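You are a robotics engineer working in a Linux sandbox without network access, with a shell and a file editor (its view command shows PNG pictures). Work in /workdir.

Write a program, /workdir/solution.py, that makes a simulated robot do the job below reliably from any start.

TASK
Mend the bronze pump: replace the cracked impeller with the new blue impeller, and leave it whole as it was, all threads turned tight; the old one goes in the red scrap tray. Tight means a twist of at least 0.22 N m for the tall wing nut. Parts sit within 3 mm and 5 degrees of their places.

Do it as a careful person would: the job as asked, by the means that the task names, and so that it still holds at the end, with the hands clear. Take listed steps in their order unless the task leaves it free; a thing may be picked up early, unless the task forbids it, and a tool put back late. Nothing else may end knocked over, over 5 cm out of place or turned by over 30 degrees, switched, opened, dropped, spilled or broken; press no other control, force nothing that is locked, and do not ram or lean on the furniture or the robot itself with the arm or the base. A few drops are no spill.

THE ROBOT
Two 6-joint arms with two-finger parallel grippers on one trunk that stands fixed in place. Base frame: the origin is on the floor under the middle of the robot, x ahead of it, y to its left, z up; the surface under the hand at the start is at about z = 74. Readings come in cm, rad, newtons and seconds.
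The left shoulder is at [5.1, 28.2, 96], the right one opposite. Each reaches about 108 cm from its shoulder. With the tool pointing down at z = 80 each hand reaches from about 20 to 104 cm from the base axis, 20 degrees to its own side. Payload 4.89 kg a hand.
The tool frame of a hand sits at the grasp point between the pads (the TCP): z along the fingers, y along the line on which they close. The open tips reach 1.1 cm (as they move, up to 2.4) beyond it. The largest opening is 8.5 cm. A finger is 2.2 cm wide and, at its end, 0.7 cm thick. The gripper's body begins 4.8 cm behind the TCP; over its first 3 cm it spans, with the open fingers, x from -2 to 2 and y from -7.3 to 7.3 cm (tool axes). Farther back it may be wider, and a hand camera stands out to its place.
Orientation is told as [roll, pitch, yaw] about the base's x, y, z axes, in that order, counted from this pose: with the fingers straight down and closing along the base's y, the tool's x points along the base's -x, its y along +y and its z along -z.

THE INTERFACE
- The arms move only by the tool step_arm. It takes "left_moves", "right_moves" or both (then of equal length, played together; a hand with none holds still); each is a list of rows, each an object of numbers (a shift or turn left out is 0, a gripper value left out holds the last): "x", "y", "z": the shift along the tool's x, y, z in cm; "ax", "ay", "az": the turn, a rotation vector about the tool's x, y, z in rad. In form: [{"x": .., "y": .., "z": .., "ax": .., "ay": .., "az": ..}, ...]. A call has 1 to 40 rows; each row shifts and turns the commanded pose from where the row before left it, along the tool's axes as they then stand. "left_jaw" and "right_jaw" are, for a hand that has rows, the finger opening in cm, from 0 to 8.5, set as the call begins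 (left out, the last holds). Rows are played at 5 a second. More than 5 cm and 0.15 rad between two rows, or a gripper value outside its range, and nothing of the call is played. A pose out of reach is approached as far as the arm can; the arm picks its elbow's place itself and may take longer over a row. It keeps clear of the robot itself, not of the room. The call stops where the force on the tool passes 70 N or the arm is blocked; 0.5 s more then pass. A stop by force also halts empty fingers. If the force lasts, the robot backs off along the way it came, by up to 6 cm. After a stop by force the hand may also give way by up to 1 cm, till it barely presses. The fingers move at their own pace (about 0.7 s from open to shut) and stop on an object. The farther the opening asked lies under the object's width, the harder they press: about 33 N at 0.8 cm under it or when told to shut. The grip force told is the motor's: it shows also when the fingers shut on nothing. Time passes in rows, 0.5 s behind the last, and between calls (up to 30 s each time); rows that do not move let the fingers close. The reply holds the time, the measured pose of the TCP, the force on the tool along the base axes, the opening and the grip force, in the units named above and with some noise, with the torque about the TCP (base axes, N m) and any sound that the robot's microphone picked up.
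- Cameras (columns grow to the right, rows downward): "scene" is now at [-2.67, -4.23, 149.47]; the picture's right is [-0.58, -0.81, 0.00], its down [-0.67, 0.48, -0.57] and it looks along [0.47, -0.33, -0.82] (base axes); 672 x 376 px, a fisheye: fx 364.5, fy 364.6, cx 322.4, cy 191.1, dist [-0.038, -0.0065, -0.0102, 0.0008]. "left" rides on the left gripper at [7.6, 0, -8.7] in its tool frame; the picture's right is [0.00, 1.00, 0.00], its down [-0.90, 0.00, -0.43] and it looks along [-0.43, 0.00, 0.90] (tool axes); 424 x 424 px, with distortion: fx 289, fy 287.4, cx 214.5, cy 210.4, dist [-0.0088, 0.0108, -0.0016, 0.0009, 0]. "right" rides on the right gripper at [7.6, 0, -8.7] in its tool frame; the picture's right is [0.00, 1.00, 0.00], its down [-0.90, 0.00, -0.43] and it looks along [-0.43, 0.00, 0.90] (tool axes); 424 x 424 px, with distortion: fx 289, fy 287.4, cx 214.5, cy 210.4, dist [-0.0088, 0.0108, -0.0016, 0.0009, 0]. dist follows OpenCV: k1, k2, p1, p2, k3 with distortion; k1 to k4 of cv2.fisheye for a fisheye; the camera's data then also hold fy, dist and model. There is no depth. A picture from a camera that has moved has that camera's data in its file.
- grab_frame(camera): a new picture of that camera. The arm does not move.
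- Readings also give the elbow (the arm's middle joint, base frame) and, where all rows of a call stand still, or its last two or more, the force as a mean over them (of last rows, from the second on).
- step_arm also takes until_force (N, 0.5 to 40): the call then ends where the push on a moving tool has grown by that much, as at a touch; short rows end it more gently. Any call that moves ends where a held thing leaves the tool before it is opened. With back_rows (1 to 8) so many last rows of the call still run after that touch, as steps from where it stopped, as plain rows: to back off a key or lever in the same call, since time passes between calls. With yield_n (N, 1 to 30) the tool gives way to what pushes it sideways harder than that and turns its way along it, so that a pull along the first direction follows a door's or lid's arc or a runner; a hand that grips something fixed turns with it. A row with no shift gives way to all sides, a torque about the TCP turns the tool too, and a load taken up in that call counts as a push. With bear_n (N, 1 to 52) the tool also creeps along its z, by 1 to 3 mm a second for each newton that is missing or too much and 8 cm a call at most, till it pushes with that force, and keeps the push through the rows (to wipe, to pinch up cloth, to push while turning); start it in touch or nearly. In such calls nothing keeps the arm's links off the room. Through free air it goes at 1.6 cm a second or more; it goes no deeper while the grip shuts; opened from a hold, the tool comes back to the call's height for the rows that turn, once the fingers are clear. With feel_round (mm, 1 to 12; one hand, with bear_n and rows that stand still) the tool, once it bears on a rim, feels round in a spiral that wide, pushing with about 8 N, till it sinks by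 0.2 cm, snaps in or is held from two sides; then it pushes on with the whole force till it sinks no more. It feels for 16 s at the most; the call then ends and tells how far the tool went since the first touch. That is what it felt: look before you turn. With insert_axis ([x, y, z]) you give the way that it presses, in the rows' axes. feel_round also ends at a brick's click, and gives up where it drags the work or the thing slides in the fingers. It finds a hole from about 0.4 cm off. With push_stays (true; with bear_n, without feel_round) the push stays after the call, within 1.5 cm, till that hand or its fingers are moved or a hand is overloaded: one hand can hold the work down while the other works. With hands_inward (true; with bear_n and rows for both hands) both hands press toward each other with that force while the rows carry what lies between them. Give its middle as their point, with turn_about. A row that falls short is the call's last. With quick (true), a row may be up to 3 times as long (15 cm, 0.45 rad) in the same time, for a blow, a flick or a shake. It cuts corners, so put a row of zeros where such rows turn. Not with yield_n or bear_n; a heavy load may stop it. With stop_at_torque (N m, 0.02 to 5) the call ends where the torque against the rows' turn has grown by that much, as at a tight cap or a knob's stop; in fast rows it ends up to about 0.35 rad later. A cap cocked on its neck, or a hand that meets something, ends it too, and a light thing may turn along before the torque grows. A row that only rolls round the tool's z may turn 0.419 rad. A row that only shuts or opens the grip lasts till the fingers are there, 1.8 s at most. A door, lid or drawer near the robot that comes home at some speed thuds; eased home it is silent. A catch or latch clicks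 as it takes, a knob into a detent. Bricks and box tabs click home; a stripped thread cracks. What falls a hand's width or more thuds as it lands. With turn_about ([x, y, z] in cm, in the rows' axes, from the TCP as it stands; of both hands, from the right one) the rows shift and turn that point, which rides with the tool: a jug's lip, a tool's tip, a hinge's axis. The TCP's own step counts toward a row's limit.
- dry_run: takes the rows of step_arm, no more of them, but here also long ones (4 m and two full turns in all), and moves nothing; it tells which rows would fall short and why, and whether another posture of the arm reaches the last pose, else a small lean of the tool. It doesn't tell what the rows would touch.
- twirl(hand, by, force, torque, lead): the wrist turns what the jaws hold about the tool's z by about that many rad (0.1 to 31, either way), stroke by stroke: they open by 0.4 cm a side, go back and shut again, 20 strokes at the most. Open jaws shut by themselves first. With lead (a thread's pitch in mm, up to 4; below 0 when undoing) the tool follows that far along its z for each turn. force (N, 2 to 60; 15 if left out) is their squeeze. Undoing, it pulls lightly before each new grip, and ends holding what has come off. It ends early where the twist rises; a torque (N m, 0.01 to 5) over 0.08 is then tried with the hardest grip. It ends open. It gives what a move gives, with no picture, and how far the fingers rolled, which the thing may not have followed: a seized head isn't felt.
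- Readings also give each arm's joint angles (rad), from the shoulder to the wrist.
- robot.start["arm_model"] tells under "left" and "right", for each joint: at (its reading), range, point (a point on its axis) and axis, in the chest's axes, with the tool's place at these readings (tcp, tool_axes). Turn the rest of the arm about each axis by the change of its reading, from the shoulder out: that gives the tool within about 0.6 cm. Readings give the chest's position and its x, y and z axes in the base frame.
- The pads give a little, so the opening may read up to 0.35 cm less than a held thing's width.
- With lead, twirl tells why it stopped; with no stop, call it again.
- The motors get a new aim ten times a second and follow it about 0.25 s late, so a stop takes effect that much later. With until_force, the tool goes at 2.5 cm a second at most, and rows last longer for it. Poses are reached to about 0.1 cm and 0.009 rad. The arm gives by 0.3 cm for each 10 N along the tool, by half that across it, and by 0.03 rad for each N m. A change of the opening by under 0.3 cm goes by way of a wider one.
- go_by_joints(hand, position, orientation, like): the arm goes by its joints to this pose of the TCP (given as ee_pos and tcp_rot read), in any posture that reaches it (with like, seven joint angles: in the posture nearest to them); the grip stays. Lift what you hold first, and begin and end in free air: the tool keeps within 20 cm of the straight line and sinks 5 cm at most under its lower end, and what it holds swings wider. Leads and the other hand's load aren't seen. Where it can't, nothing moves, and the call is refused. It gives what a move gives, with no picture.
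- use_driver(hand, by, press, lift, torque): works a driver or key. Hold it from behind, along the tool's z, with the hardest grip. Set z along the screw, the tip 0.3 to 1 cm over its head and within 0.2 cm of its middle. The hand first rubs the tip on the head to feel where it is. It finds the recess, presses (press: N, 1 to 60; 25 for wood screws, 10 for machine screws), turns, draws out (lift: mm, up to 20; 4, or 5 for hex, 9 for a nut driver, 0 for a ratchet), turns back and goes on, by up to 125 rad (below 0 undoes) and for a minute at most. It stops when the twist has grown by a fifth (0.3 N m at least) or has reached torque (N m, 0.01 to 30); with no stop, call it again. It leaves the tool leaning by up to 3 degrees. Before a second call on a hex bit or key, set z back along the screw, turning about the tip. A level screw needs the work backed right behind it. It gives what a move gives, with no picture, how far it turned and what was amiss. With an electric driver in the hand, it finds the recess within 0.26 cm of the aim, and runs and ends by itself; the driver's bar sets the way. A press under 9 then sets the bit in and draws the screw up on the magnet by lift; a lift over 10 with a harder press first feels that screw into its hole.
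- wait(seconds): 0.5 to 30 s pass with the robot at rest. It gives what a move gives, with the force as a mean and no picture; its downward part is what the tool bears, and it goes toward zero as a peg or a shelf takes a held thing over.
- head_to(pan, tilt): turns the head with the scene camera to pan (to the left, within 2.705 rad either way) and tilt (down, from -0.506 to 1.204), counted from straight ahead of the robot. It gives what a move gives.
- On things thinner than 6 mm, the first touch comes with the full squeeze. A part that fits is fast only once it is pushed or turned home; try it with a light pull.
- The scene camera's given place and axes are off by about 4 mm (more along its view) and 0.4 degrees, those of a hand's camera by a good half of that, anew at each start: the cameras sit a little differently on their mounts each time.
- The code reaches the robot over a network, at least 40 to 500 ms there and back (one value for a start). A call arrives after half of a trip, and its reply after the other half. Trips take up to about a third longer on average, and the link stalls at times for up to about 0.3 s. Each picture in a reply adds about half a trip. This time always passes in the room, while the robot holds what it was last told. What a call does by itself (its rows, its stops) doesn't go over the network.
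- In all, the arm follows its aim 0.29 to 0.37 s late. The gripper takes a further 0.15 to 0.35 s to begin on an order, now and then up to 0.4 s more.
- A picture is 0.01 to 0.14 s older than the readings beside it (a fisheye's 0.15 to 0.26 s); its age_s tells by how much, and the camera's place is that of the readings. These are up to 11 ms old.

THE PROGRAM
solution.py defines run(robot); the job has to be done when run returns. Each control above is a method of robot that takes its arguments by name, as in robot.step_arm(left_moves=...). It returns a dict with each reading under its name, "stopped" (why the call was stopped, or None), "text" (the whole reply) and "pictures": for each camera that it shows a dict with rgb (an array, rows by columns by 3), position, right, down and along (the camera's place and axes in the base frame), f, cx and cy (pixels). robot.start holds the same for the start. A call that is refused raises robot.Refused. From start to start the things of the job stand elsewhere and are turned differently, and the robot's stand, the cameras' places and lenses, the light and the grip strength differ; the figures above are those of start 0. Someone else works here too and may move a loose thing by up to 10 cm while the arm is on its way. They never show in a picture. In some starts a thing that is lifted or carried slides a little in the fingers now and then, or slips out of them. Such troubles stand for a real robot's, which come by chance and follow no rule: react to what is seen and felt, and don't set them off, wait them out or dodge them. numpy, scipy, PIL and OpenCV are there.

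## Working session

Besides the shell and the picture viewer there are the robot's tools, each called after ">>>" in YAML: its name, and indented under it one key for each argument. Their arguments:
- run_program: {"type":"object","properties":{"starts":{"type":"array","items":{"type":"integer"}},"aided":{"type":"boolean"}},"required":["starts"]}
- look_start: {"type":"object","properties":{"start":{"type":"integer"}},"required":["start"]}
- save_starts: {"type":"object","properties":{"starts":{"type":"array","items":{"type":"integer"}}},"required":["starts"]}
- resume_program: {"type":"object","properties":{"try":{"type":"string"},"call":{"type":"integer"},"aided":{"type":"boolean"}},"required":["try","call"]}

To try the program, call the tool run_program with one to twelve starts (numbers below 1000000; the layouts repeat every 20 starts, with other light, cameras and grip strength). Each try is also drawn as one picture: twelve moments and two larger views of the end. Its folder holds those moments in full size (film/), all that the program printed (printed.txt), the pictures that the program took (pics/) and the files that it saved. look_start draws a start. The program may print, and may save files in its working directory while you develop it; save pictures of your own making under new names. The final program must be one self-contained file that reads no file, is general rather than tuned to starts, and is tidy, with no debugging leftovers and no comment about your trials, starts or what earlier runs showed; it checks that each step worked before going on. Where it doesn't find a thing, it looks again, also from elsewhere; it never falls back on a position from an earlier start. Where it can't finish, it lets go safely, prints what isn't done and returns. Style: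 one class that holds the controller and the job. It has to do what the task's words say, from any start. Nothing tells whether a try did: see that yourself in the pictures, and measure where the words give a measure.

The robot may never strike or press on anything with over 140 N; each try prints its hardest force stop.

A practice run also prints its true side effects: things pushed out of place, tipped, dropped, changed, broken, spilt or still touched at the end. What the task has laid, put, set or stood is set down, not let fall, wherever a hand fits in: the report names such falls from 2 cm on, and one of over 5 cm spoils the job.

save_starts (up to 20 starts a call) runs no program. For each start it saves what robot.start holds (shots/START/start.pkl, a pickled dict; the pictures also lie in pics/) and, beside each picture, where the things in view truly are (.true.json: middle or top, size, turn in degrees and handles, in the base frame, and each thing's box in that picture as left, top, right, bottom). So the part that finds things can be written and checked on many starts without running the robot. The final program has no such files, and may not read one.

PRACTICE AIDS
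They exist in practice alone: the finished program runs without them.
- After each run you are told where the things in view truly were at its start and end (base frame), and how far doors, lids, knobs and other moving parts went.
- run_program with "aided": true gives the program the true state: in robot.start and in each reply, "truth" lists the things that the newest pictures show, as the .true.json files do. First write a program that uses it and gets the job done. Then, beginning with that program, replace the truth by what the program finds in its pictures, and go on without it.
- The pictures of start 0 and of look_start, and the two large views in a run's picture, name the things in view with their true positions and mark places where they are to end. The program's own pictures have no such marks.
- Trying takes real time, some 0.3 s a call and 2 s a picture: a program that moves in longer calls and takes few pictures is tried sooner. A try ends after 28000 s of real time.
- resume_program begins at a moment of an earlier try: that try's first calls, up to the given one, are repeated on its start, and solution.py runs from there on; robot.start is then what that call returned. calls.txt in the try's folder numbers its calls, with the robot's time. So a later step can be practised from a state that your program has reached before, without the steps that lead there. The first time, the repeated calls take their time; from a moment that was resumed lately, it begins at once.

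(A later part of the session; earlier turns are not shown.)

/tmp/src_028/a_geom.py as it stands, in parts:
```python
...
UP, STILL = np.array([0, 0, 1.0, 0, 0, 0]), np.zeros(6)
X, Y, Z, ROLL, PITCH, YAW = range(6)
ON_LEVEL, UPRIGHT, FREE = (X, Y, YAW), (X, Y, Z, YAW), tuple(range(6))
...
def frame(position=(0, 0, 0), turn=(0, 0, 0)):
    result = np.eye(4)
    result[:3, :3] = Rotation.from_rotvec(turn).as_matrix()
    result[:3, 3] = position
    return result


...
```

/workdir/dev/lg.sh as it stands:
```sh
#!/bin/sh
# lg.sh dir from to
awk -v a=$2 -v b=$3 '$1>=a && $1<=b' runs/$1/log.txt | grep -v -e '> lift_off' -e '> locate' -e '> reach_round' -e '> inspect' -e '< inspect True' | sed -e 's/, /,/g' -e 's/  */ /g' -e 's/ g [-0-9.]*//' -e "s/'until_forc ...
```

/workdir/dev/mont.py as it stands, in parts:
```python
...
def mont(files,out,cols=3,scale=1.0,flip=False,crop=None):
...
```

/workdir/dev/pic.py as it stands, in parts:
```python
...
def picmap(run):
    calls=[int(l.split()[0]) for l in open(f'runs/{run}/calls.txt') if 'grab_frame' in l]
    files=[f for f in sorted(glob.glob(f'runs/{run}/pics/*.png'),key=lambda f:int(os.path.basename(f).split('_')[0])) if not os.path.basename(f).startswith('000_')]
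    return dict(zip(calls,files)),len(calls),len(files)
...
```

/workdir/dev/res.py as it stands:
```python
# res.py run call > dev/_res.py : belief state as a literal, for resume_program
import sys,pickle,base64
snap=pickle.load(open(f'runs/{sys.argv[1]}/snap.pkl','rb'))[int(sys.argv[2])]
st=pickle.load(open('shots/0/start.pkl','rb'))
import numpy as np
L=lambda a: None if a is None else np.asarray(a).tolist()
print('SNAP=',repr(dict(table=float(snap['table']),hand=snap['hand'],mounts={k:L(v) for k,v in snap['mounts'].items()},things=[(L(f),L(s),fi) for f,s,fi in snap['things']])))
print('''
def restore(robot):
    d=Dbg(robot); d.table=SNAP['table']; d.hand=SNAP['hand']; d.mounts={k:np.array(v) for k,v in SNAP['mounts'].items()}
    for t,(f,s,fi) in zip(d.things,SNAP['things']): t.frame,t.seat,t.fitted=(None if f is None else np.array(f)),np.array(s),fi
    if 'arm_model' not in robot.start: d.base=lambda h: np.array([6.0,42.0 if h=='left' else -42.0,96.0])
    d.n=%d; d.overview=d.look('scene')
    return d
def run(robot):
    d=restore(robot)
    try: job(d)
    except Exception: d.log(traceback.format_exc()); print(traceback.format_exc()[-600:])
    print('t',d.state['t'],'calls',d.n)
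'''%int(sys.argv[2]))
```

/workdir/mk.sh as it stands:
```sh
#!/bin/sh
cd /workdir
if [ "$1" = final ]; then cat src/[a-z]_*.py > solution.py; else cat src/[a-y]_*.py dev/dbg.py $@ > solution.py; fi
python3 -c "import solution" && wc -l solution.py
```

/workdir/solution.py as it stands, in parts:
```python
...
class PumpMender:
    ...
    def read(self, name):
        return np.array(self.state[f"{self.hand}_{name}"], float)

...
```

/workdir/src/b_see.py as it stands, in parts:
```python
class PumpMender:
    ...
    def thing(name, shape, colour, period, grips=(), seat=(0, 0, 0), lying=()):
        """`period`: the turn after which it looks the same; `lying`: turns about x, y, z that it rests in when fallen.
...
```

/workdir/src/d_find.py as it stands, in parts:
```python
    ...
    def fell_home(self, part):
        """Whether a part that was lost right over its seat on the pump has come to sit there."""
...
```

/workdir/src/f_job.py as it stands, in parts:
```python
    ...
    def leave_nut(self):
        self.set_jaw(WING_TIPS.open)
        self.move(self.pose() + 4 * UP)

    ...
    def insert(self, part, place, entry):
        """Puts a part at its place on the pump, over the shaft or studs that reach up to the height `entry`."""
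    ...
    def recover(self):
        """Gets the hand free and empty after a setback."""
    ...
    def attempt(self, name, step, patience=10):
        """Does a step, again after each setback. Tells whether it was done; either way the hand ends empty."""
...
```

```bash
cd /workdir && sh dev/lg.sh 029_start2 310 400 170 | grep -v 'q scrap\|q new' | head -70; cat runs/029_start2/printed.txt
```

```text
 311 930.7 > recover
 312 933.5 play 4 4.45 [67.57,-9.32,88.27,0.0,-0.009,0.005] F [-0.2,-0.2,-0.4] Mz -0.01 w 4.5 
 313 936.5 play 11 {uf: 10} [67.71,-9.41,93.33,0.0,-0.009,0.005] F [0.4,0.4,1.1] Mz 0.0 w 4.5 
 313 936.5 ===== scrap
 314 938.4 play 5 8.5 [64.13,-13.5,90.54,-0.001,0.004,-0.004] F [-0.7,0.5,0.4] Mz -0.03 w 8.48 
 315 938.4 > hunt old impeller 
 316 941.8 play 10 8.5 [62.33,-4.34,95.44,0.002,0.0,-0.599] F [0.6,0.8,-0.4] Mz -0.01 w 8.48 
 318 946.3 play 15 8.5 [62.6,-11.16,95.05,0.005,-0.004,0.6] F [-0.1,0.3,0.0] Mz -0.01 w 8.48 
 319 946.3 search old impeller 0.58 [64.2,-16.774,77.903] pic 319 err [0.04,-0.05,0.23] yaw -11.8 tilt 135.2/135
 320 962.2 play 8 8.5 [64.52,-16.52,85.57,-0.004,0.003,0.601] F [-0.1,0.2,-0.9] Mz -0.05 w 8.48 
 322 966.6 play 15 8.5 [64.58,-15.68,85.19,0.0,0.002,-0.6] F [-0.8,0.5,-0.1] Mz -0.01 w 8.48 
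 323 966.6 search old impeller 0.66 [64.239,-16.762,77.903] pic 323 err [0.08,-0.04,0.23] yaw -12.1 tilt 135.2/135
 323 966.6 askew old impeller 0.65 [64.262,-16.781,77.895] pic 323 err [0.07,-0.01,0.22] yaw -11.2 tilt 134.9/135
 323 966.6 > pick old impeller scrap tray
 324 992.9 play 9 3.6 [65.17,-15.98,84.13,-0.004,-0.003,-0.002] F [-0.3,-0.5,-0.6] Mz 0.01 w 3.68 
 325 992.9 q old impeller 0.71 [64.222,-16.777,77.903] pic 325 err [0.07,-0.06,0.23] yaw -12.1 tilt 135.2/135
 325 992.9 > drag old impeller
 327 1004.1 play 10 0 [63.87,-16.9,84.39,0.005,-0.3,0.498] F [-0.2,0.0,-0.3] Mz 0.03 w 0.0 
 328 1007.4 play 12 {uf: 2} [64.55,-16.3,81.48,0.005,-0.3,0.498] F [-0.1,-0.5,-0.2] Mz 0.01 w 0.0 
 329 1010.4 play 18 {uf: 2} [64.6,-16.44,80.86,-0.003,-0.304,0.499] F [-0.5,-0.2,0.4] Mz -0.02 w 0.0 SR 11 touch
 330 1013.7 play 12 {'bear_n': 6,'insert_axis': [0.2955202066613395,-0.0,0.9553364891256058]} [66.22,-14.71,80.59,-0.003,-0.302,0.499] F [-2.2,-1.1,4.7] Mz -0.03 w 0.0 
 331 1015.0 play 2 [66.28,-14.65,80.8,-0.003,-0.304,0.499] F [0.2,0.1,0.2] Mz -0.03 w 0.0 
 332 1016.4 play 3 [65.1,-15.15,84.82,-0.003,-0.304,0.499] F [0.0,0.5,0.7] Mz 0.03 w 0.0 
 332 1016.4 > hunt old impeller 
 333 1021.5 play 21 8.5 [59.55,-13.55,95.22,-0.002,0.0,-0.593] F [0.6,0.2,0.5] Mz -0.01 w 8.5 
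 335 1025.9 play 15 8.5 [59.37,-20.08,95.33,0.002,0.007,0.597] F [-0.5,0.7,-1.0] Mz -0.01 w 8.5 
 336 1025.9 search old impeller 0.7 [66.711,-15.017,78.141] pic 336 err [0.01,-0.02,0.14] yaw 0.9 tilt 180.0/180
 337 1041.0 play 8 8.5 [66.03,-15.43,84.93,-0.005,-0.003,0.604] F [0.1,-0.3,-0.5] Mz 0.0 w 8.5 
 339 1045.5 play 15 8.5 [66.16,-14.64,85.16,0.004,0.004,-0.602] F [-0.7,0.6,0.8] Mz 0.03 w 8.5 
 340 1045.5 search old impeller 0.74 [66.75,-15.024,78.141] pic 340 err [0.05,-0.02,0.14] yaw 0.9 tilt 180.0/180
 340 1045.5 askew old impeller 0.69 [66.737,-15.024,78.175] pic 340 err [0.04,-0.03,0.18] yaw 0.9 tilt 179.7/180
 341 1045.5 regrasp old impeller width 5.45 [66.726,-14.144,77.944,-0.0,-0.72,-1.543] tilt 3.142 -> 1.571
 342 1071.0 play 22 6.6 [66.66,-12.07,80.18,-0.002,-0.721,-1.545] F [0.6,0.3,-0.2] Mz 0.01 w 6.6 
 343 1073.7 play 9 {uf: 4} [66.72,-14.09,78.0,-0.002,-0.719,-1.545] F [-0.4,-1.0,-0.3] Mz -0.04 w 6.6 
 344 1073.7 q old impeller 0.76 [66.73,-15.123,78.141] pic 344 err [0.03,-0.12,0.14] yaw 1.0 tilt 180.0/180
 345 1076.5 play 4 4.2 [66.72,-14.08,78.01,-0.002,-0.721,-1.545] F [-0.5,-0.1,0.6] Mz -0.02 w 5.36 
 345 1076.5 > lift
 346 1080.8 play 17 {uf: 15} [66.64,-14.19,82.51,-0.002,-0.719,-1.545] F [-0.2,-0.3,-0.7] Mz 0.02 w 5.36 
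 346 1080.8 < lift True
 346 1080.8 > park 
 350 1092.8 play 48 [53.84,-12.81,79.07,-0.014,0.848,0.796] F [0.0,-0.3,-0.8] Mz -0.05 w 5.36 
 351 1092.8 hold before old impeller err [0.09,0.08,-0.08] yaw 0.1 tilt 90.1/90
 351 1092.8 q old impeller 0.65 [53.953,-12.793,78.241] pic 351 err [0.1,0.01,0.04] yaw -0.1 tilt 89.9/90
 351 1092.8 q old impeller 0.68 [53.942,-12.808,78.126] pic 351 err [0.09,-0.0,-0.08] yaw 0.1 tilt 90.1/90
 351 1092.8 hold after False err [0.09,-0.0,-0.08] yaw 0.1 tilt 90.1/90
 352 1094.8 play 3 {uf: 4} [54.02,-12.73,78.19,-0.002,0.85,0.807] F [-0.2,0.0,-0.6] Mz 0.0 w 5.36 
 353 1097.5 play 21 {uf: 3.0} [54.02,-12.76,77.29,-0.002,0.85,0.805] F [-0.6,-0.1,0.6] Mz 0.03 w 5.36 SR 9 touch
 353 1097.5 > release 
 354 1099.8 play 4 6.6 [54.02,-12.77,77.29,-0.002,0.85,0.805] F [-0.1,-0.1,0.1] Mz 0.04 w 6.65 
 355 1101.2 play 3 [55.98,-10.6,79.96,-0.002,0.85,0.805] F [0.1,-0.9,0.0] Mz -0.01 w 6.65 
 356 1101.2 q old impeller 0.61 [54.02,-12.613,76.543] pic 356 err [0.04,0.12,0.24] yaw -1.2 tilt 90.0/90
 357 1107.0 play 22 3.6 [52.51,-13.96,84.11,0.0,0.003,0.001] F [-0.1,0.0,-0.4] Mz -0.03 w 3.65 
 358 1107.0 q old impeller 0.55 [53.868,-12.698,76.543] pic 358 err [-0.05,-0.03,0.24] yaw 1.5 tilt 90.0/90
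 359 1107.0 regrasp old impeller width 2.15 [50.531,-16.111,77.429,-0.244,-0.785,1.003] tilt 1.571 -> 0.0
 360 1114.0 play 26 3.6 [49.11,-17.42,79.31,-0.241,-0.786,0.997] F [0.3,-0.5,0.0] Mz 0.0 w 3.65 
 361 1116.5 play 8 {uf: 4} [50.26,-16.23,77.51,-0.253,-0.786,1.014] F [0.3,0.4,-0.2] Mz 0.01 w 3.65 
 362 1116.5 q old impeller 0.47 [53.93,-12.991,76.543] pic 362 err [-0.08,-0.23,0.24] yaw -2.6 tilt 90.0/90
 363 1118.4 play 2 [50.56,-16.02,77.45,-0.241,-0.785,0.997] F [-1.0,0.0,-0.1] Mz 0.02 w 3.65 
 364 1120.7 play 4 0.5 [50.55,-16.03,77.45,-0.239,-0.785,0.995] F [0.1,-0.3,0.9] Mz 0.04 w 2.13 
 364 1120.7 > lift
 365 1122.2 play 3 [50.59,-16.03,78.19,-0.239,-0.785,0.995] F [0.1,-0.4,0.0] Mz 0.0 w 2.13 
 365 1122.2 < lift True
 365 1122.2 > park 
 367 1130.4 play 35 [51.61,-13.8,80.23,-0.01,0.773,-0.002] F [-0.5,0.1,-0.7] Mz 0.02 w 2.13 
 368 1130.4 hold before old impeller err [0.18,-0.02,0.13] yaw -4.8 tilt 0.2/1
 368 1130.4 q old impeller 0.67 [50.585,-13.89,75.477] pic 368 err [0.09,-0.06,0.08] yaw -0.9 tilt 1.0/1
 368 1130.4 q old impeller 0.63 [50.599,-13.859,75.533] pic 368 err [0.1,-0.05,0.13] yaw -0.8 tilt 0.2/1
 368 1130.4 hold after False err [0.1,-0.05,0.13] yaw -0.8 tilt 0.2/1
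 369 1132.3 play 3 {uf: 4} [51.72,-14.24,79.62,-0.012,0.773,-0.002] F [0.7,-0.9,-0.8] Mz 0.01 w 2.13 
 370 1135.0 play 21 {uf: 3.0} [51.76,-14.2,78.86,-0.002,0.768,0.005] F [0.3,0.0,0.7] Mz -0.03 w 2.13 SR 9 touch
shaft -0.01450200867493039
t 1165.3 calls 389
```

```bash
cd /workdir && cat > dev/x4.py <<'EOF'
def job(d):
    d.old.astray=True
    d.recover()
    r=d.rating
    def rating(views,thing,at):
        q=r(views,thing,at)
        if sys._getframe(1).f_code.co_name=='fell_home': print('fell_home',thing.name,round(float(q),2),(at-d.pump.frame@thing.seat)[:3,3].round(2))
        return q
    d.rating=rating
    d.attempt('scrap',d.scrap)
    print('shaft',d.shaft_turn)
    # negatives: empty seats
    for part in [d.old,d.new,d.cover]+d.nuts:
        keep=part.frame; part.frame=frame((0,0,4))@d.pump.frame@part.seat
        print('empty',part.name,d.fell_home(part)); part.frame=keep
    d.attempt('imp',d.fit_impeller)
    d.attempt('cov',d.fit_cover)
    for part in [d.cover]+d.nuts:
        keep=part.frame,part.fitted; part.frame=frame((0,0,4))@d.pump.frame@part.seat; part.fitted=False
        print('cover on',part.name,d.fell_home(part)); part.frame,part.fitted=keep
    for nut in d.nuts:
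        d.attempt('thread',partial(d.start_thread,nut)); d.leave_nut()
        keep=nut.frame,nut.fitted; nut.frame=frame((0,0,4))@d.pump.frame@nut.seat; nut.fitted=False
        print('nut on',d.fell_home(nut)); nut.frame,nut.fitted=keep
EOF
python3 dev/res.py 028_start18 181 > dev/_res.py && ./mk.sh dev/_res.py dev/x4.py
```

```text
1597 solution.py
```

>>> resume_program:
  try: "028_start18"
  call: 181
  aided: true

```text
start 18: the program ran to its end; ended at 846 s after 177 calls; force stops 0; side effects: none; picture: runs/030_start18/film.png
truly, at the start (base frame, cm): blue impeller middle [79.3, -13.6, 75.8], turned 1.0 degrees; brass cover middle [71.7, 4.0, 81.5], turned -90.0 degrees; tall wing nut middle [71.7, 8.6, 82.5], turned -90.0 degrees; tall wing nut middle [71.7, -0.6, 82.5], turned -90.0 degrees; red scrap tray top [64.0, -14.3, 74.4], turned -20.0 degrees; red scrap tray middle [64.0, -14.3, 75.6], turned -20.0 degrees; blue towel middle [72.7, -42.8, 75.5], its own corners [[74.5, -36.0, 74.2], [77.7, -43.8, 74.1], [71.1, -51.6, 74.1], [60.4, -45.2, 74.1]], 27% lying open; bronze pump body middle [71.7, 4.0, 78.0], turned -90.0 degrees; leaflet middle [90.8, 16.8, 87.3], turned -95.0 degrees
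truly, at the end (base frame, cm): blue impeller middle [71.7, 3.9, 80.0], turned 30.0 degrees; brass cover middle [71.7, 3.9, 81.5], turned -90.0 degrees; tall wing nut middle [71.7, 8.5, 83.1], turned -180.0 degrees; tall wing nut middle [71.7, -0.7, 83.1], turned 180.0 degrees; cracked impeller middle [64.0, -14.3, 76.2], turned -90.0 degrees; red scrap tray top [64.0, -14.3, 74.4], turned -19.0 degrees; bronze pump body middle [71.7, 3.9, 78.0], turned -90.0 degrees; red scrap tray middle [64.0, -14.3, 75.6], turned -19.0 degrees; leaflet middle [90.8, 16.8, 87.3], turned -95.0 degrees
fell_home old impeller 0.54 [-0.11 -0.    0.06]
While trying to scrap: the old impeller slipped out of the fingers
fell_home old impeller 0.54 [-0.01 -0.06 -0.01]
shaft -0.01619033071142177
fell_home old impeller -0.02 [-0.46  0.21  0.3 ]
empty old impeller False
fell_home new impeller -0.0 [-0.38 -0.42 -0.14]
empty new impeller False
fell_home cover 0.26 [-0.04 -0.01 -0.49]
empty cover False
fell_home first wing nut 0.04 [-0.28 -0.29  0.2 ]
empty first wing nut False
fell_home second wing nut 0.01 [-0.15 -0.01  0.31]
empty second wing nut False
While trying to imp: the new impeller slipped out of the fingers
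fell_home cover 0.5 [ 0.    0.02 -0.07]
cover on cover True
fell_home first wing nut 0.04 [-0.47  0.32  0.03]
cover on first wing nut False
fell_home second wing nut 0.03 [-0.06  0.01 -0.17]
cover on second wing nut False
fell_home first wing nut 0.45 [-0.07 -0.04  0.05]
nut on True
fell_home second wing nut 0.43 [-0.08 -0.06  0.02]
nut on True
t 845.5 calls 358
```

```bash
cd /workdir && cp -r src /tmp/src_030 && ./mk.sh final && awk 'length>120{print FILENAME": "FNR": "length}' solution.py; python3 -m pyflakes solution.py 2>&1 | head; python3 - <<'EOF'
import ast,re,collections
src=open('/workdir/solution.py').read()
t=ast.parse(src)
names=[n.name for n in ast.walk(t) if isinstance(n,ast.FunctionDef)]
for n in t.body:
    if isinstance(n,ast.Assign):
        for x in ast.walk(n.targets[0]):
            if isinstance(x,ast.Name): names.append(x.id)
for n in names:
    if len(re.findall(r'\b'+n+r'\b',src))<2: print('unused',n)
print([n.name for n in t.body if isinstance(n,ast.ClassDef)])
EOF
grep -n -i 'open(\|truth\|pickle\|debug\|trial\|start [0-9]\|import' solution.py; grep -n '#' solution.py | grep -v -- '-----'
```

```text
1490 solution.py
python3.13: No module named pyflakes
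unused __init__
unused ROLL
unused PITCH
['PumpMender']
7:from functools import lru_cache, partial
8:from itertools import islice, product
9:from types import SimpleNamespace
11:import cv2
12:import numpy as np
13:from numpy.linalg import inv, norm
14:from scipy.optimize import least_squares
15:from scipy.spatial import ConvexHull
16:from scipy.spatial.transform import Rotation
25:TABLE_HEIGHT = 74.0     # the first guess; it is measured along with the hand camera's mount
26:SAFE_HEIGHT = 30.0      # of the TCP over the table: above all that stands there
27:REST_HEIGHT = 64.0      # of a hand that keeps out of the way
28:REACH = 88.0            # from an arm's first axis, with the fingers down at the table
29:NEAREST = 34.0          # the least x for a hand on its way: nearer, it comes up against the robot itself
31:SWING = PI / 2          # a stroke on a nut rolls the hand from this yaw to its opposite
38:TRUE_WITHIN = 0.04      # how far a fitted part may be turned from its place: under half of the 5 degrees allowed
39:SNUG, TIGHTEN_TO = 0.12, 0.36   # N m: where a nut meets the cover, and well over the 0.22 that counts as tight
309:        self.mounts = {}            # for each hand camera that has been calibrated: where it truly sits
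310:        self.held = None            # the part in the fingers
311:        self.hold = None            # its frame in the tool's axes
312:        self.grip = None            # the way that it is held
313:        self.overview = None        # the scene camera's latest picture
314:        self.shaft_turn = None      # the old impeller's yaw in the pump, as it was found
1095:            self.believe(part, at)      # a single view from a slant measures worse than those that found it
```

```bash
cd /workdir && sed -i 's/^X, Y, Z, ROLL, PITCH, YAW = range(6)$/X, Y, Z, YAW = 0, 1, 2, 5/' src/a_geom.py && ./mk.sh final && cp solution.py /tmp/solution_031.py
```

```text
1490 solution.py
```

>>> run_program:
  starts: [212,213,214,215,216,217,218,219,220,221,222,223]

```text
start 212: the program ran to its end; ended at 1194 s after 438 calls; force stops 0; side effects: none; picture: runs/031_start212/film.png
truly, at the start (base frame, cm): blue impeller middle [44.9, 4.9, 75.8], turned 139.0 degrees; brass cover middle [61.7, 9.0, 81.5], turned -90.0 degrees; tall wing nut middle [61.7, 13.6, 82.5], turned -90.0 degrees; tall wing nut middle [61.7, 4.4, 82.5], turned -90.0 degrees; red scrap tray top [66.2, -11.0, 74.4], turned 43.0 degrees; red scrap tray middle [66.2, -11.0, 75.6], turned 43.0 degrees; blue towel middle [62.7, -37.8, 75.5], its own corners [[64.5, -31.0, 74.2], [67.7, -38.8, 74.1], [61.1, -46.6, 74.1], [50.4, -40.2, 74.1]], 27% lying open; bronze pump body middle [61.7, 9.0, 78.0], turned -90.0 degrees; leaflet middle [88.4, 4.4, 87.3], turned -86.0 degrees
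truly, at the end (base frame, cm): brass cover middle [61.8, 9.0, 81.5], turned -95.0 degrees; tall wing nut middle [62.1, 13.6, 82.5], turned -29.0 degrees; tall wing nut middle [61.4, 4.4, 82.5], turned -29.0 degrees; cracked impeller middle [66.5, -11.2, 76.2], turned -90.0 degrees; red scrap tray top [66.2, -11.0, 74.4], turned 43.0 degrees
While trying to take off the cover: the cover slipped out of the fingers
While trying to fit the new impeller: the new impeller doesn't go home
While trying to set it down: the new impeller met something on its way down
While trying to screw on the first wing nut: the first wing nut slipped out of the fingers
The first wing nut holds a twist of 0.40 N m.
The second wing nut holds a twist of 0.37 N m.
The pump is mended.

start 213: the program ran to its end; ended at 864 s after 314 calls; force stops 0; side effects: none; picture: runs/031_start213/film.png
truly, at the start (base frame, cm): blue impeller middle [55.2, -12.8, 75.8], turned 80.0 degrees; brass cover middle [66.7, -1.0, 81.5], turned -90.0 degrees; tall wing nut middle [66.7, 3.6, 82.5], turned -90.0 degrees; tall wing nut middle [66.7, -5.6, 82.5], turned -90.0 degrees; red scrap tray top [67.7, -28.5, 74.4], turned -90.0 degrees; red scrap tray middle [67.7, -28.5, 75.6], turned -90.0 degrees; blue towel middle [67.7, -47.8, 75.5], its own corners [[69.5, -41.0, 74.2], [72.7, -48.8, 74.1], [66.1, -56.6, 74.1], [55.4, -50.2, 74.1]], 27% lying open; bronze pump body middle [66.7, -1.0, 78.0], turned -90.0 degrees; leaflet middle [88.6, -1.7, 87.3], turned -84.0 degrees
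truly, at the end (base frame, cm): brass cover middle [66.6, -1.0, 81.5], turned -90.0 degrees; tall wing nut middle [66.6, 3.7, 82.5], turned -44.0 degrees; tall wing nut middle [66.7, -5.5, 82.5], turned -32.0 degrees; cracked impeller middle [68.0, -28.5, 76.2], turned -91.0 degrees; red scrap tray top [67.7, -28.5, 74.4], turned -90.0 degrees
While trying to fit the new impeller: the new impeller slipped out of the fingers
The first wing nut holds a twist of 0.39 N m.
The second wing nut holds a twist of 0.43 N m.
The pump is mended.

start 214: the program ran to its end; ended at 803 s after 298 calls; force stops 0; side effects: none; picture: runs/031_start214/film.png
truly, at the start (base frame, cm): blue impeller middle [50.5, 16.0, 75.8], turned 24.0 degrees; brass cover middle [61.7, 19.0, 81.5], turned -90.0 degrees; tall wing nut middle [61.7, 14.4, 82.5], turned -90.0 degrees; red scrap tray top [62.7, -8.5, 74.4], turned -90.0 degrees; red scrap tray middle [62.7, -8.5, 75.6], turned -90.0 degrees; blue towel middle [62.7, -27.8, 75.5], its own corners [[64.5, -21.0, 74.2], [67.7, -28.8, 74.1], [61.1, -36.6, 74.1], [50.4, -30.2, 74.1]], 27% lying open; bronze pump body middle [61.7, 19.0, 78.0], turned -90.0 degrees
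truly, at the end (base frame, cm): brass cover middle [61.6, 19.1, 81.5], turned -90.0 degrees; tall wing nut middle [61.6, 23.7, 82.5], turned -31.0 degrees; tall wing nut middle [61.6, 14.5, 82.5], turned -31.0 degrees; cracked impeller middle [62.7, -8.6, 76.2], turned -90.0 degrees; red scrap tray top [62.7, -8.5, 74.4], turned -90.0 degrees
The first wing nut holds a twist of 0.43 N m.
The second wing nut holds a twist of 0.39 N m.
The pump is mended.

start 215: the program ran to its end; ended at 955 s after 362 calls; force stops 0; side effects: none; picture: runs/031_start215/film.png
truly, at the start (base frame, cm): blue impeller middle [63.2, -15.2, 75.8], turned 91.0 degrees; brass cover middle [61.7, -1.0, 81.5], turned -90.0 degrees; tall wing nut middle [61.7, 3.6, 82.5], turned -90.0 degrees; tall wing nut middle [61.7, -5.6, 82.5], turned -90.0 degrees; red scrap tray top [62.7, -28.5, 74.4], turned -90.0 degrees; red scrap tray middle [62.7, -28.5, 75.6], turned -90.0 degrees; blue towel middle [62.7, -47.8, 75.5], its own corners [[64.5, -41.0, 74.2], [67.8, -48.8, 74.1], [61.1, -56.6, 74.1], [50.5, -50.2, 74.1]], 27% lying open; bronze pump body middle [61.7, -1.0, 78.0], turned -90.0 degrees; leaflet middle [82.8, -7.7, 87.3], turned -94.0 degrees
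truly, at the end (base frame, cm): blue impeller middle [61.7, -1.0, 80.0], turned 90.0 degrees; brass cover middle [61.7, -1.0, 81.5], turned -90.0 degrees; tall wing nut middle [61.6, 3.6, 82.5], turned 132.0 degrees; tall wing nut middle [61.6, -5.6, 82.5], turned 152.0 degrees; cracked impeller middle [62.7, -28.5, 76.2], turned -90.0 degrees; red scrap tray top [62.7, -28.5, 74.4], turned -90.0 degrees
While trying to take off the first wing nut: the first wing nut slipped out of the fingers
While trying to take off the second wing nut: the second wing nut slipped out of the fingers
The first wing nut holds a twist of 0.49 N m.
The second wing nut holds a twist of 0.37 N m.
The pump is mended.

start 216: the program ran to its end; ended at 775 s after 307 calls; force stops 0; side effects: none; picture: runs/031_start216/film.png
truly, at the start (base frame, cm): blue impeller middle [57.8, 15.2, 75.8], turned 128.0 degrees; brass cover middle [71.7, 4.0, 81.5], turned -90.0 degrees; tall wing nut middle [71.7, 8.6, 82.5], turned -90.0 degrees; tall wing nut middle [71.7, -0.6, 82.5], turned -90.0 degrees; red scrap tray top [63.1, -17.0, 74.4], turned -30.0 degrees; red scrap tray middle [63.1, -17.0, 75.6], turned -30.0 degrees; bronze pump body middle [71.7, 4.0, 78.0], turned -90.0 degrees; blue towel middle [72.7, -42.8, 75.5], its own corners [[74.5, -36.0, 74.2], [77.7, -43.8, 74.1], [71.1, -51.6, 74.1], [60.4, -45.2, 74.1]], 27% lying open; leaflet middle [98.7, 12.2, 87.3], turned -91.0 degrees
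truly, at the end (base frame, cm): blue impeller middle [71.8, 4.0, 80.0], turned 150.0 degrees; brass cover middle [71.8, 4.0, 81.5], turned -90.0 degrees; tall wing nut middle [71.8, 8.6, 82.5], turned -45.0 degrees; tall wing nut middle [71.8, -0.6, 82.5], turned -33.0 degrees; cracked impeller middle [63.2, -16.8, 76.2], turned -90.0 degrees; red scrap tray top [63.1, -17.0, 74.4], turned -30.0 degrees
The first wing nut holds a twist of 0.37 N m.
The second wing nut holds a twist of 0.41 N m.
The pump is mended.

start 217: the program ran to its end; ended at 888 s after 314 calls; force stops 0; side effects: none; picture: runs/031_start217/film.png
truly, at the start (base frame, cm): blue impeller middle [62.3, 9.6, 75.8], turned 56.0 degrees; brass cover middle [76.7, 14.0, 81.5], turned -90.0 degrees; tall wing nut middle [76.7, 18.6, 82.5], turned -90.0 degrees; tall wing nut middle [76.7, 9.4, 82.5], turned -90.0 degrees; red scrap tray top [75.6, -10.0, 74.4], turned -89.0 degrees; bronze pump body middle [76.7, 14.0, 78.0], turned -90.0 degrees; red scrap tray middle [75.6, -10.0, 75.6], turned -89.0 degrees; blue towel middle [77.7, -32.8, 75.5], its own corners [[79.5, -26.0, 74.2], [82.7, -33.8, 74.1], [76.1, -41.6, 74.1], [65.4, -35.2, 74.1]], 27% lying open
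truly, at the end (base frame, cm): brass cover middle [76.7, 14.0, 81.5], turned -90.0 degrees; tall wing nut middle [76.7, 18.6, 82.5], turned -29.0 degrees; tall wing nut middle [76.7, 9.4, 82.5], turned -27.0 degrees; cracked impeller middle [75.7, -9.9, 76.2], turned -90.0 degrees; red scrap tray top [75.6, -10.0, 74.4], turned -89.0 degrees
The first wing nut holds a twist of 0.43 N m.
The second wing nut holds a twist of 0.39 N m.
The pump is mended.

start 218: the program ran to its end; ended at 947 s after 355 calls; force stops 0; side effects: none; picture: runs/031_start218/film.png
truly, at the start (base frame, cm): blue impeller middle [79.3, -13.6, 75.8], turned 1.0 degrees; brass cover middle [71.7, 4.0, 81.5], turned -90.0 degrees; tall wing nut middle [71.7, 8.6, 82.5], turned -90.0 degrees; tall wing nut middle [71.7, -0.6, 82.5], turned -90.0 degrees; red scrap tray top [64.0, -14.3, 74.4], turned -20.0 degrees; red scrap tray middle [64.0, -14.3, 75.6], turned -20.0 degrees; blue towel middle [72.7, -42.8, 75.5], its own corners [[74.5, -36.0, 74.2], [77.7, -43.8, 74.1], [71.1, -51.6, 74.1], [60.4, -45.2, 74.1]], 27% lying open; bronze pump body middle [71.7, 4.0, 78.0], turned -90.0 degrees; leaflet middle [90.8, 16.8, 87.3], turned -95.0 degrees
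truly, at the end (base frame, cm): blue impeller middle [71.8, 4.1, 80.0], turned 30.0 degrees; brass cover middle [71.8, 4.1, 81.5], turned -90.0 degrees; tall wing nut middle [71.8, 8.7, 82.5], turned -28.0 degrees; tall wing nut middle [71.8, -0.5, 82.5], turned -29.0 degrees; cracked impeller middle [63.7, -14.3, 76.2], turned -90.0 degrees; red scrap tray top [64.0, -14.3, 74.4], turned -19.0 degrees
While trying to take off the second wing nut: the second wing nut slipped out of the fingers
While trying to take off the cover: the cover slipped out of the fingers
The first wing nut holds a twist of 0.39 N m.
The second wing nut holds a twist of 0.38 N m.
The pump is mended.

start 219: the program ran to its end; ended at 1215 s after 462 calls; force stops 0; side effects: none; picture: runs/031_start219/film.png
truly, at the start (base frame, cm): blue impeller middle [53.3, -4.3, 75.8], turned -53.0 degrees; brass cover middle [66.7, 9.0, 81.5], turned -90.0 degrees; tall wing nut middle [66.7, 13.6, 82.5], turned -90.0 degrees; tall wing nut middle [66.7, 4.4, 82.5], turned -90.0 degrees; red scrap tray top [67.7, -18.5, 74.4], turned -90.0 degrees; red scrap tray middle [67.7, -18.5, 75.6], turned -90.0 degrees; bronze pump body middle [66.7, 9.0, 78.0], turned -90.0 degrees; blue towel middle [67.7, -37.8, 75.5], its own corners [[69.5, -31.0, 74.2], [72.7, -38.8, 74.1], [66.1, -46.6, 74.1], [55.4, -40.2, 74.1]], 27% lying open; leaflet middle [91.7, 11.4, 87.3], turned -80.0 degrees
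truly, at the end (base frame, cm): brass cover middle [66.6, 9.0, 81.5], turned -90.0 degrees; tall wing nut middle [66.6, 13.7, 82.5], turned -44.0 degrees; tall wing nut middle [66.6, 4.5, 82.5], turned -30.0 degrees; cracked impeller middle [67.9, -18.6, 76.2], turned -89.0 degrees; red scrap tray top [67.7, -18.6, 74.4], turned -90.0 degrees
While trying to take off the second wing nut: the second wing nut slipped out of the fingers
While trying to take off the second wing nut: the second wing nut is no longer between the fingers
While trying to take off the second wing nut: the second wing nut slipped out of the fingers
While trying to take off the cover: the cover slipped out of the fingers
While trying to fit the new impeller: the new impeller slipped out of the fingers
The first wing nut holds a twist of 0.43 N m.
The second wing nut holds a twist of 0.43 N m.
The pump is mended.

start 220: the program ran to its end; ended at 898 s after 322 calls; force stops 0; side effects: none; picture: runs/031_start220/film.png
truly, at the start (base frame, cm): blue impeller middle [57.2, -11.4, 75.8], turned 144.0 degrees; brass cover middle [61.7, 4.0, 81.5], turned -90.0 degrees; tall wing nut middle [61.7, 8.6, 82.5], turned -90.0 degrees; tall wing nut middle [61.7, -0.6, 82.5], turned -90.0 degrees; red scrap tray top [62.7, -23.5, 74.4], turned -90.0 degrees; red scrap tray middle [62.7, -23.5, 75.6], turned -90.0 degrees; blue towel middle [62.7, -42.8, 75.5], its own corners [[64.5, -36.0, 74.2], [67.7, -43.8, 74.1], [61.1, -51.6, 74.1], [50.4, -45.2, 74.1]], 27% lying open; leaflet middle [83.6, 9.0, 87.3], turned -92.0 degrees; bronze pump body middle [61.7, 4.0, 78.0], turned -90.0 degrees
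truly, at the end (base frame, cm): brass cover middle [61.7, 4.0, 81.5], turned -90.0 degrees; tall wing nut middle [61.7, 8.5, 82.5], turned -26.0 degrees; tall wing nut middle [61.7, -0.7, 82.5], turned 150.0 degrees; cracked impeller middle [62.6, -23.5, 76.2], turned -90.0 degrees; red scrap tray top [62.7, -23.5, 74.4], turned -90.0 degrees
While trying to screw on the second wing nut: the second wing nut slipped out of the fingers
While trying to screw on the second wing nut: the second wing nut is stuck
The first wing nut holds a twist of 0.37 N m.
The second wing nut holds a twist of 0.39 N m.
The pump is mended.

start 221: the program ran to its end; ended at 754 s after 293 calls; force stops 0; side effects: none; picture: runs/031_start221/film.png
truly, at the start (base frame, cm): blue impeller middle [50.9, -7.5, 75.8], turned -139.0 degrees; brass cover middle [61.7, 14.0, 81.5], turned -90.0 degrees; tall wing nut middle [61.7, 18.6, 82.5], turned -90.0 degrees; tall wing nut middle [61.7, 9.4, 82.5], turned -90.0 degrees; red scrap tray top [62.7, -13.5, 74.4], turned -90.0 degrees; red scrap tray middle [62.7, -13.5, 75.6], turned -90.0 degrees; blue towel middle [62.7, -32.8, 75.5], its own corners [[64.5, -26.0, 74.2], [67.7, -33.8, 74.1], [61.1, -41.6, 74.1], [50.4, -35.2, 74.1]], 27% lying open; bronze pump body middle [61.7, 14.0, 78.0], turned -90.0 degrees; leaflet middle [91.7, 2.6, 87.3], turned -91.0 degrees
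truly, at the end (base frame, cm): brass cover middle [61.8, 14.0, 81.5], turned -90.0 degrees; tall wing nut middle [61.8, 18.5, 82.5], turned -27.0 degrees; tall wing nut middle [61.8, 9.3, 82.5], turned -30.0 degrees; cracked impeller middle [62.7, -13.4, 76.2], turned -90.0 degrees; red scrap tray top [62.7, -13.5, 74.4], turned -90.0 degrees
The first wing nut holds a twist of 0.39 N m.
The second wing nut holds a twist of 0.44 N m.
The pump is mended.

start 222: the program ran to its end; ended at 893 s after 330 calls; force stops 0; side effects: none; picture: runs/031_start222/film.png
truly, at the start (base frame, cm): blue impeller middle [77.5, 11.1, 75.8], turned 87.0 degrees; brass cover middle [66.7, 14.0, 81.5], turned -90.0 degrees; tall wing nut middle [66.7, 18.6, 82.5], turned -90.0 degrees; tall wing nut middle [66.7, 9.4, 82.5], turned -90.0 degrees; red scrap tray top [67.7, -13.5, 74.4], turned -90.0 degrees; blue towel middle [67.7, -32.8, 75.5], its own corners [[69.5, -26.0, 74.2], [72.7, -33.8, 74.1], [66.1, -41.6, 74.1], [55.4, -35.2, 74.1]], 27% lying open; red scrap tray middle [67.7, -13.5, 75.6], turned -90.0 degrees; bronze pump body middle [66.7, 14.0, 78.0], turned -90.0 degrees; red wiper middle [74.0, -55.8, 75.5], its own corners [[68.2, -46.5, 74.1], [68.8, -55.7, 74.1], [80.8, -60.0, 74.1], [75.8, -49.1, 74.3]], 27% lying open
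truly, at the end (base frame, cm): brass cover middle [66.7, 14.0, 81.5], turned -90.0 degrees; tall wing nut middle [66.7, 18.6, 82.5], turned -30.0 degrees; tall wing nut middle [66.7, 9.4, 82.5], turned -31.0 degrees; cracked impeller middle [67.8, -13.5, 76.2], turned -90.0 degrees; red scrap tray top [67.7, -13.5, 74.4], turned -90.0 degrees
The first wing nut holds a twist of 0.40 N m.
The second wing nut holds a twist of 0.41 N m.
The pump is mended.

start 223: the program ran to its end; ended at 894 s after 315 calls; force stops 0; side effects: none; picture: runs/031_start223/film.png
truly, at the start (base frame, cm): blue impeller middle [68.2, -5.8, 75.8], turned -75.0 degrees; brass cover middle [71.7, 9.0, 81.5], turned -90.0 degrees; tall wing nut middle [71.7, 13.6, 82.5], turned -90.0 degrees; tall wing nut middle [71.7, 4.4, 82.5], turned -90.0 degrees; red scrap tray top [72.7, -18.5, 74.4], turned -90.0 degrees; red scrap tray middle [72.7, -18.5, 75.6], turned -90.0 degrees; bronze pump body middle [71.7, 9.0, 78.0], turned -90.0 degrees; blue towel middle [72.7, -37.8, 75.5], its own corners [[74.5, -31.0, 74.2], [77.7, -38.8, 74.1], [71.1, -46.6, 74.1], [60.4, -40.2, 74.1]], 27% lying open; leaflet middle [96.2, -1.0, 87.3], turned -90.0 degrees
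truly, at the end (base frame, cm): blue impeller middle [71.6, 8.9, 80.0], turned -90.0 degrees; brass cover middle [71.6, 9.0, 81.5], turned -91.0 degrees; tall wing nut middle [71.6, 13.6, 82.5], turned -30.0 degrees; tall wing nut middle [71.6, 4.4, 82.5], turned -30.0 degrees; cracked impeller middle [72.9, -18.6, 76.2], turned -90.0 degrees; red scrap tray top [72.7, -18.5, 74.4], turned -90.0 degrees
While trying to put the cover back: the cover slipped out of the fingers
The first wing nut holds a twist of 0.47 N m.
The second wing nut holds a twist of 0.45 N m.
The pump is mended.
```

```bash
cd /workdir && ls runs/031_start212 runs/031_start212/film && ls runs/031_start212/pics | wc -l && ls runs/031_start212/pics | head -5 && head -c 1500 runs/031_start212/calls.txt && cat dev/pic.py && ls dev
```

```text
runs/031_start212:
calls.txt
film
film.png
pics
printed.txt
solution.py

runs/031_start212/film:
00_0s.png
01_32s.png
02_78s.png
03_128s.png
04_196s.png
05_277s.png
06_389s.png
07_539s.png
08_770s.png
09_902s.png
10_1059s.png
11_1194s.png
174
000_left.json
000_left.png
000_right.json
000_right.png
000_scene.json
1 0.4 s grab_frame
2 8.4 s step_arm
3 11.8 s step_arm
4 12.1 s grab_frame
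5 15.4 s step_arm
6 15.7 s grab_frame
7 20.7 s step_arm
8 21.0 s grab_frame
9 26.1 s step_arm
10 26.4 s grab_frame
11 31.5 s step_arm
12 31.7 s grab_frame
13 36.9 s step_arm
14 37.1 s grab_frame
15 39.4 s step_arm
16 39.6 s grab_frame
17 41.6 s step_arm
18 44.2 s step_arm
19 44.4 s grab_frame
20 47.2 s step_arm
21 48.4 s step_arm
22 52.4 s step_arm
23 56.8 s step_arm
24 60.9 s step_arm
25 65.3 s step_arm
26 69.4 s step_arm
27 73.9 s step_arm
28 78.3 s step_arm
29 82.9 s step_arm
30 87.1 s step_arm
31 91.6 s step_arm
32 95.9 s step_arm
33 100.3 s step_arm
34 101.5 s step_arm
35 106.0 s step_arm
36 110.4 s step_arm
37 114.7 s step_arm
38 118.3 s step_arm
39 119.5 s step_arm
40 122.3 s step_arm
41 124.0 s step_arm
42 127.8 s step_arm
43 131.8 s step_arm
44 133.6 s step_arm
45 137.6 s step_arm
46 141.6 s step_arm
47 143.4 s step_arm
48 147.2 s step_arm
49 148.4 s step_arm
50 152.4 s step_arm
51 154.1 s step_arm
52 157.9 s step_arm
53 159.1 s step_arm
54 162.9 s step_arm
55 165.9 s step_arm
56 171.4 s step_arm
57 171.6 s grab_frame
58 173.5 s step_arm
59 175.8 s step_arm
60 177.7 s step_arm
61 179.2 s step_arm
62 179.4 s grab_frame
63 182.6 s step_arm
64 182.8 s grab_frame
65 184.8 s step_arm
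66 187.4 s step_arm
67 187.7 s grab_frame
68 190.5 s step_arm
69 191.8 s step_arm
70 196.0 s step_arm
71 200.8 s step_arm
72 204.8 s step_arm
73 209.4 s step_arm
74 213.8 s step_arm
75 218.3 s step_arm
76 222.5 s step_aimport sys,glob,os
def picmap(run):
    calls=[int(l.split()[0]) for l in open(f'runs/{run}/calls.txt') if 'grab_frame' in l]
    files=[f for f in sorted(glob.glob(f'runs/{run}/pics/*.png'),key=lambda f:int(os.path.basename(f).split('_')[0])) if not os.path.basename(f).startswith('000_')]
    return dict(zip(calls,files)),len(calls),len(files)
if __name__=='__main__':
    sys.path.insert(0,'dev'); from mont import mont
    m,a,b=picmap(sys.argv[1]); print(a,b)
    mont([m[int(c)] for c in sys.argv[4:]],'pics/m1.png',int(sys.argv[2]),float(sys.argv[3]))
_res.py
base.py
cam0.npy
cam0b.npy
dbg.py
e1.py
e10.py
e2.py
e3.py
e4.py
e5.py
e6.py
e7.py
e8.py
e9.py
ed.py
ev.sh
fit1.py
fit2.py
fit3.py
lay.py
lg.sh
mont.py
off.py
pic.py
pm.py
rect.py
res.py
t1.py
t10.py
t11.py
t12.py
t13.py
t14.py
t15.py
t16.py
t17.py
t18.py
t19.py
t2.py
t20.py
t21.py
t22.py
t3.py
t4.py
t5.py
t6.py
t7.py
t8.py
t9.py
vis.py
x1.py
x2.py
x3.py
x4.py
```

View /workdir/runs/031_start212/film.png

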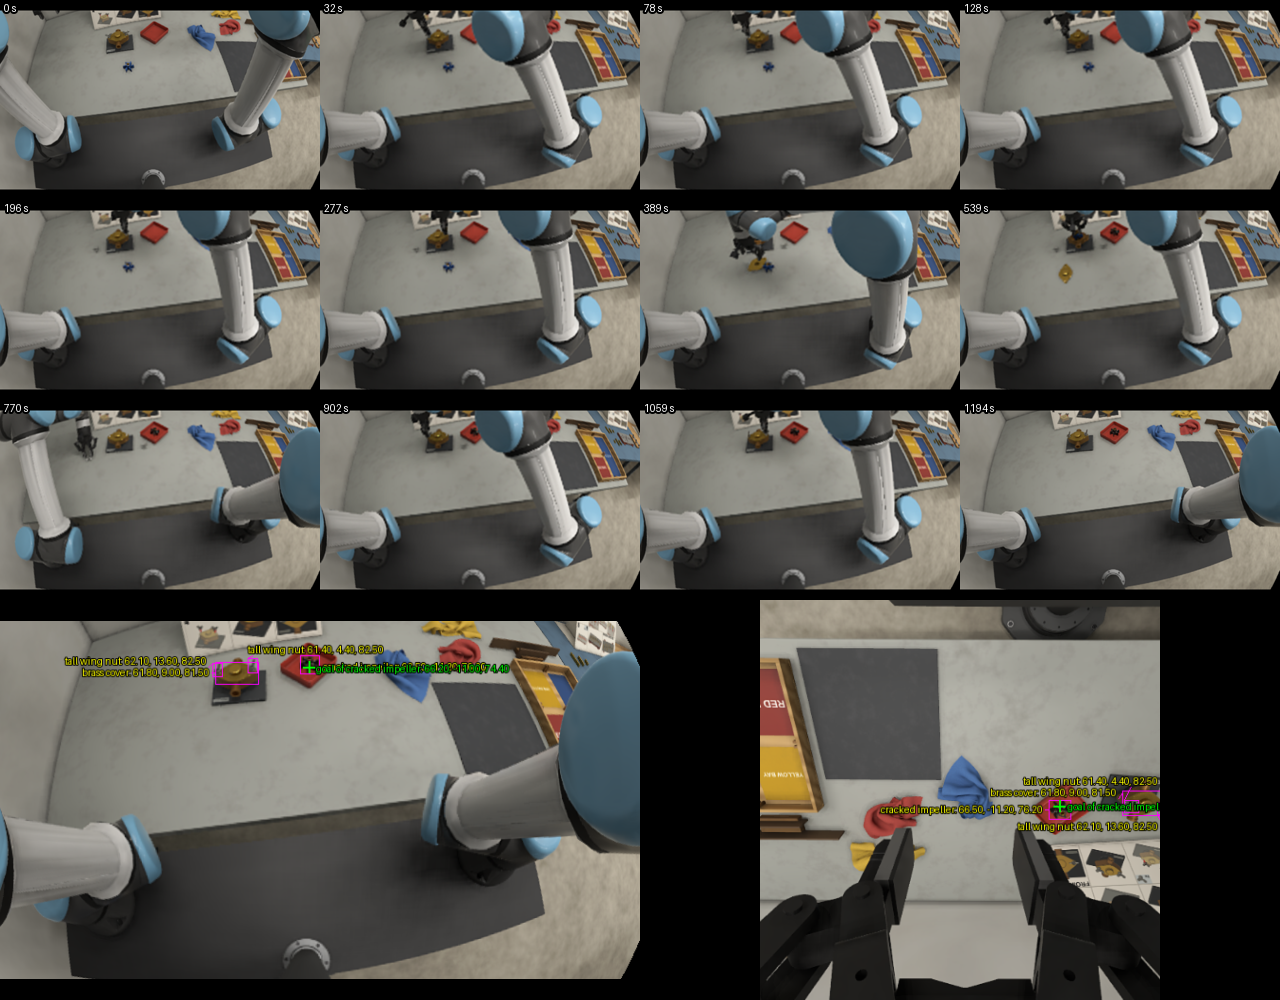

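```bash
cd /workdir && awk '$2>480 && $2<680' runs/031_start212/calls.txt | awk '{printf "%s:%s%s ", $1,$2,($4=="grab_frame"?"P":"")}'; echo; cat dev/mont.py; python3 - <<'EOF'
import sys; sys.path.insert(0,'dev')
from pic import picmap
from mont import mont
m=picmap('031_start212')[0]
T={int(l.split()[0]):float(l.split()[1]) for l in open('runs/031_start212/calls.txt')}
ks=[k for k in m if 500<T[k]<660]
print([(k,m[k].split('/')[-1]) for k in ks])
mont([m[k] for k in ks],'pics/m1.png',5,0.72)
EOF
```

```text
174:480.2P 175:481.8 176:482.1P 177:483.9 178:486.6 179:486.9P 180:489.3 181:492.1 182:495.4 183:495.6P 184:497.2 185:499.6 186:502.0 187:504.1 188:505.5 189:505.7P 190:509.0 191:509.2P 192:511.3 193:514.0 194:514.2P 195:516.6 196:518.0 197:521.0 198:521.3P 199:523.0 200:525.4 201:528.8 202:532.2 203:535.6 204:539.1 205:542.5 206:544.8 207:546.8 208:549.7 209:549.9P 210:551.6 211:552.7 212:554.9 213:557.9 214:561.1 215:561.3P 216:565.4 217:565.6P 218:576.4 219:576.6P 220:580.7 221:581.0P 222:588.9 223:591.5 224:591.7P 225:594.0 226:595.4 227:598.7 228:598.9P 229:600.7 230:606.2 231:609.6 232:612.1 233:613.5 234:613.7P 235:617.0 236:617.2P 237:618.9 238:621.5 239:621.7P 240:624.1 241:625.5 242:630.6 243:630.8P 244:632.3 245:635.8 246:639.2 247:641.6 248:643.1 249:643.4P 250:648.6 251:648.8P 252:650.7 253:653.3 254:653.5P 255:655.7 256:657.1 257:659.5 258:661.5 259:664.7 260:667.7 261:667.9P 262:672.0 263:672.2P 
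import sys,cv2,numpy as np
def mont(files,out,cols=3,scale=1.0,flip=False,crop=None):
    ims=[]
    for f in files:
        im=cv2.imread(f) if isinstance(f,str) else f
        if crop: im=im[crop[1]:crop[3],crop[0]:crop[2]]
        if flip: im=im[::-1,::-1]
        im=cv2.resize(im,None,fx=scale,fy=scale,interpolation=cv2.INTER_CUBIC)
        if isinstance(f,str): cv2.putText(im,f.split('/')[-1],(3,14),0,0.45,(0,255,0),1)
        ims.append(im)
    h=max(i.shape[0] for i in ims); w=max(i.shape[1] for i in ims)
    ims=[cv2.copyMakeBorder(i,0,h-i.shape[0],0,w-i.shape[1],0) for i in ims]
    while len(ims)%cols: ims.append(np.zeros_like(ims[0]))
    cv2.imwrite(out,np.vstack([np.hstack(ims[i:i+cols]) for i in range(0,len(ims),cols)]))
if __name__=='__main__':
    mont(sys.argv[5:],sys.argv[1],int(sys.argv[2]),float(sys.argv[3]),sys.argv[4]=='f')
[(189, '228_right.png'), (191, '231_right.png'), (194, '234_right.png'), (198, '238_right.png'), (209, '250_right.png'), (215, '256_right.png'), (217, '258_right.png'), (219, '261_right.png'), (221, '263_right.png'), (224, '266_right.png'), (228, '270_right.png'), (234, '277_right.png'), (236, '279_right.png'), (239, '282_right.png'), (243, '286_right.png'), (249, '293_right.png'), (251, '295_right.png'), (254, '298_right.png')]
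```

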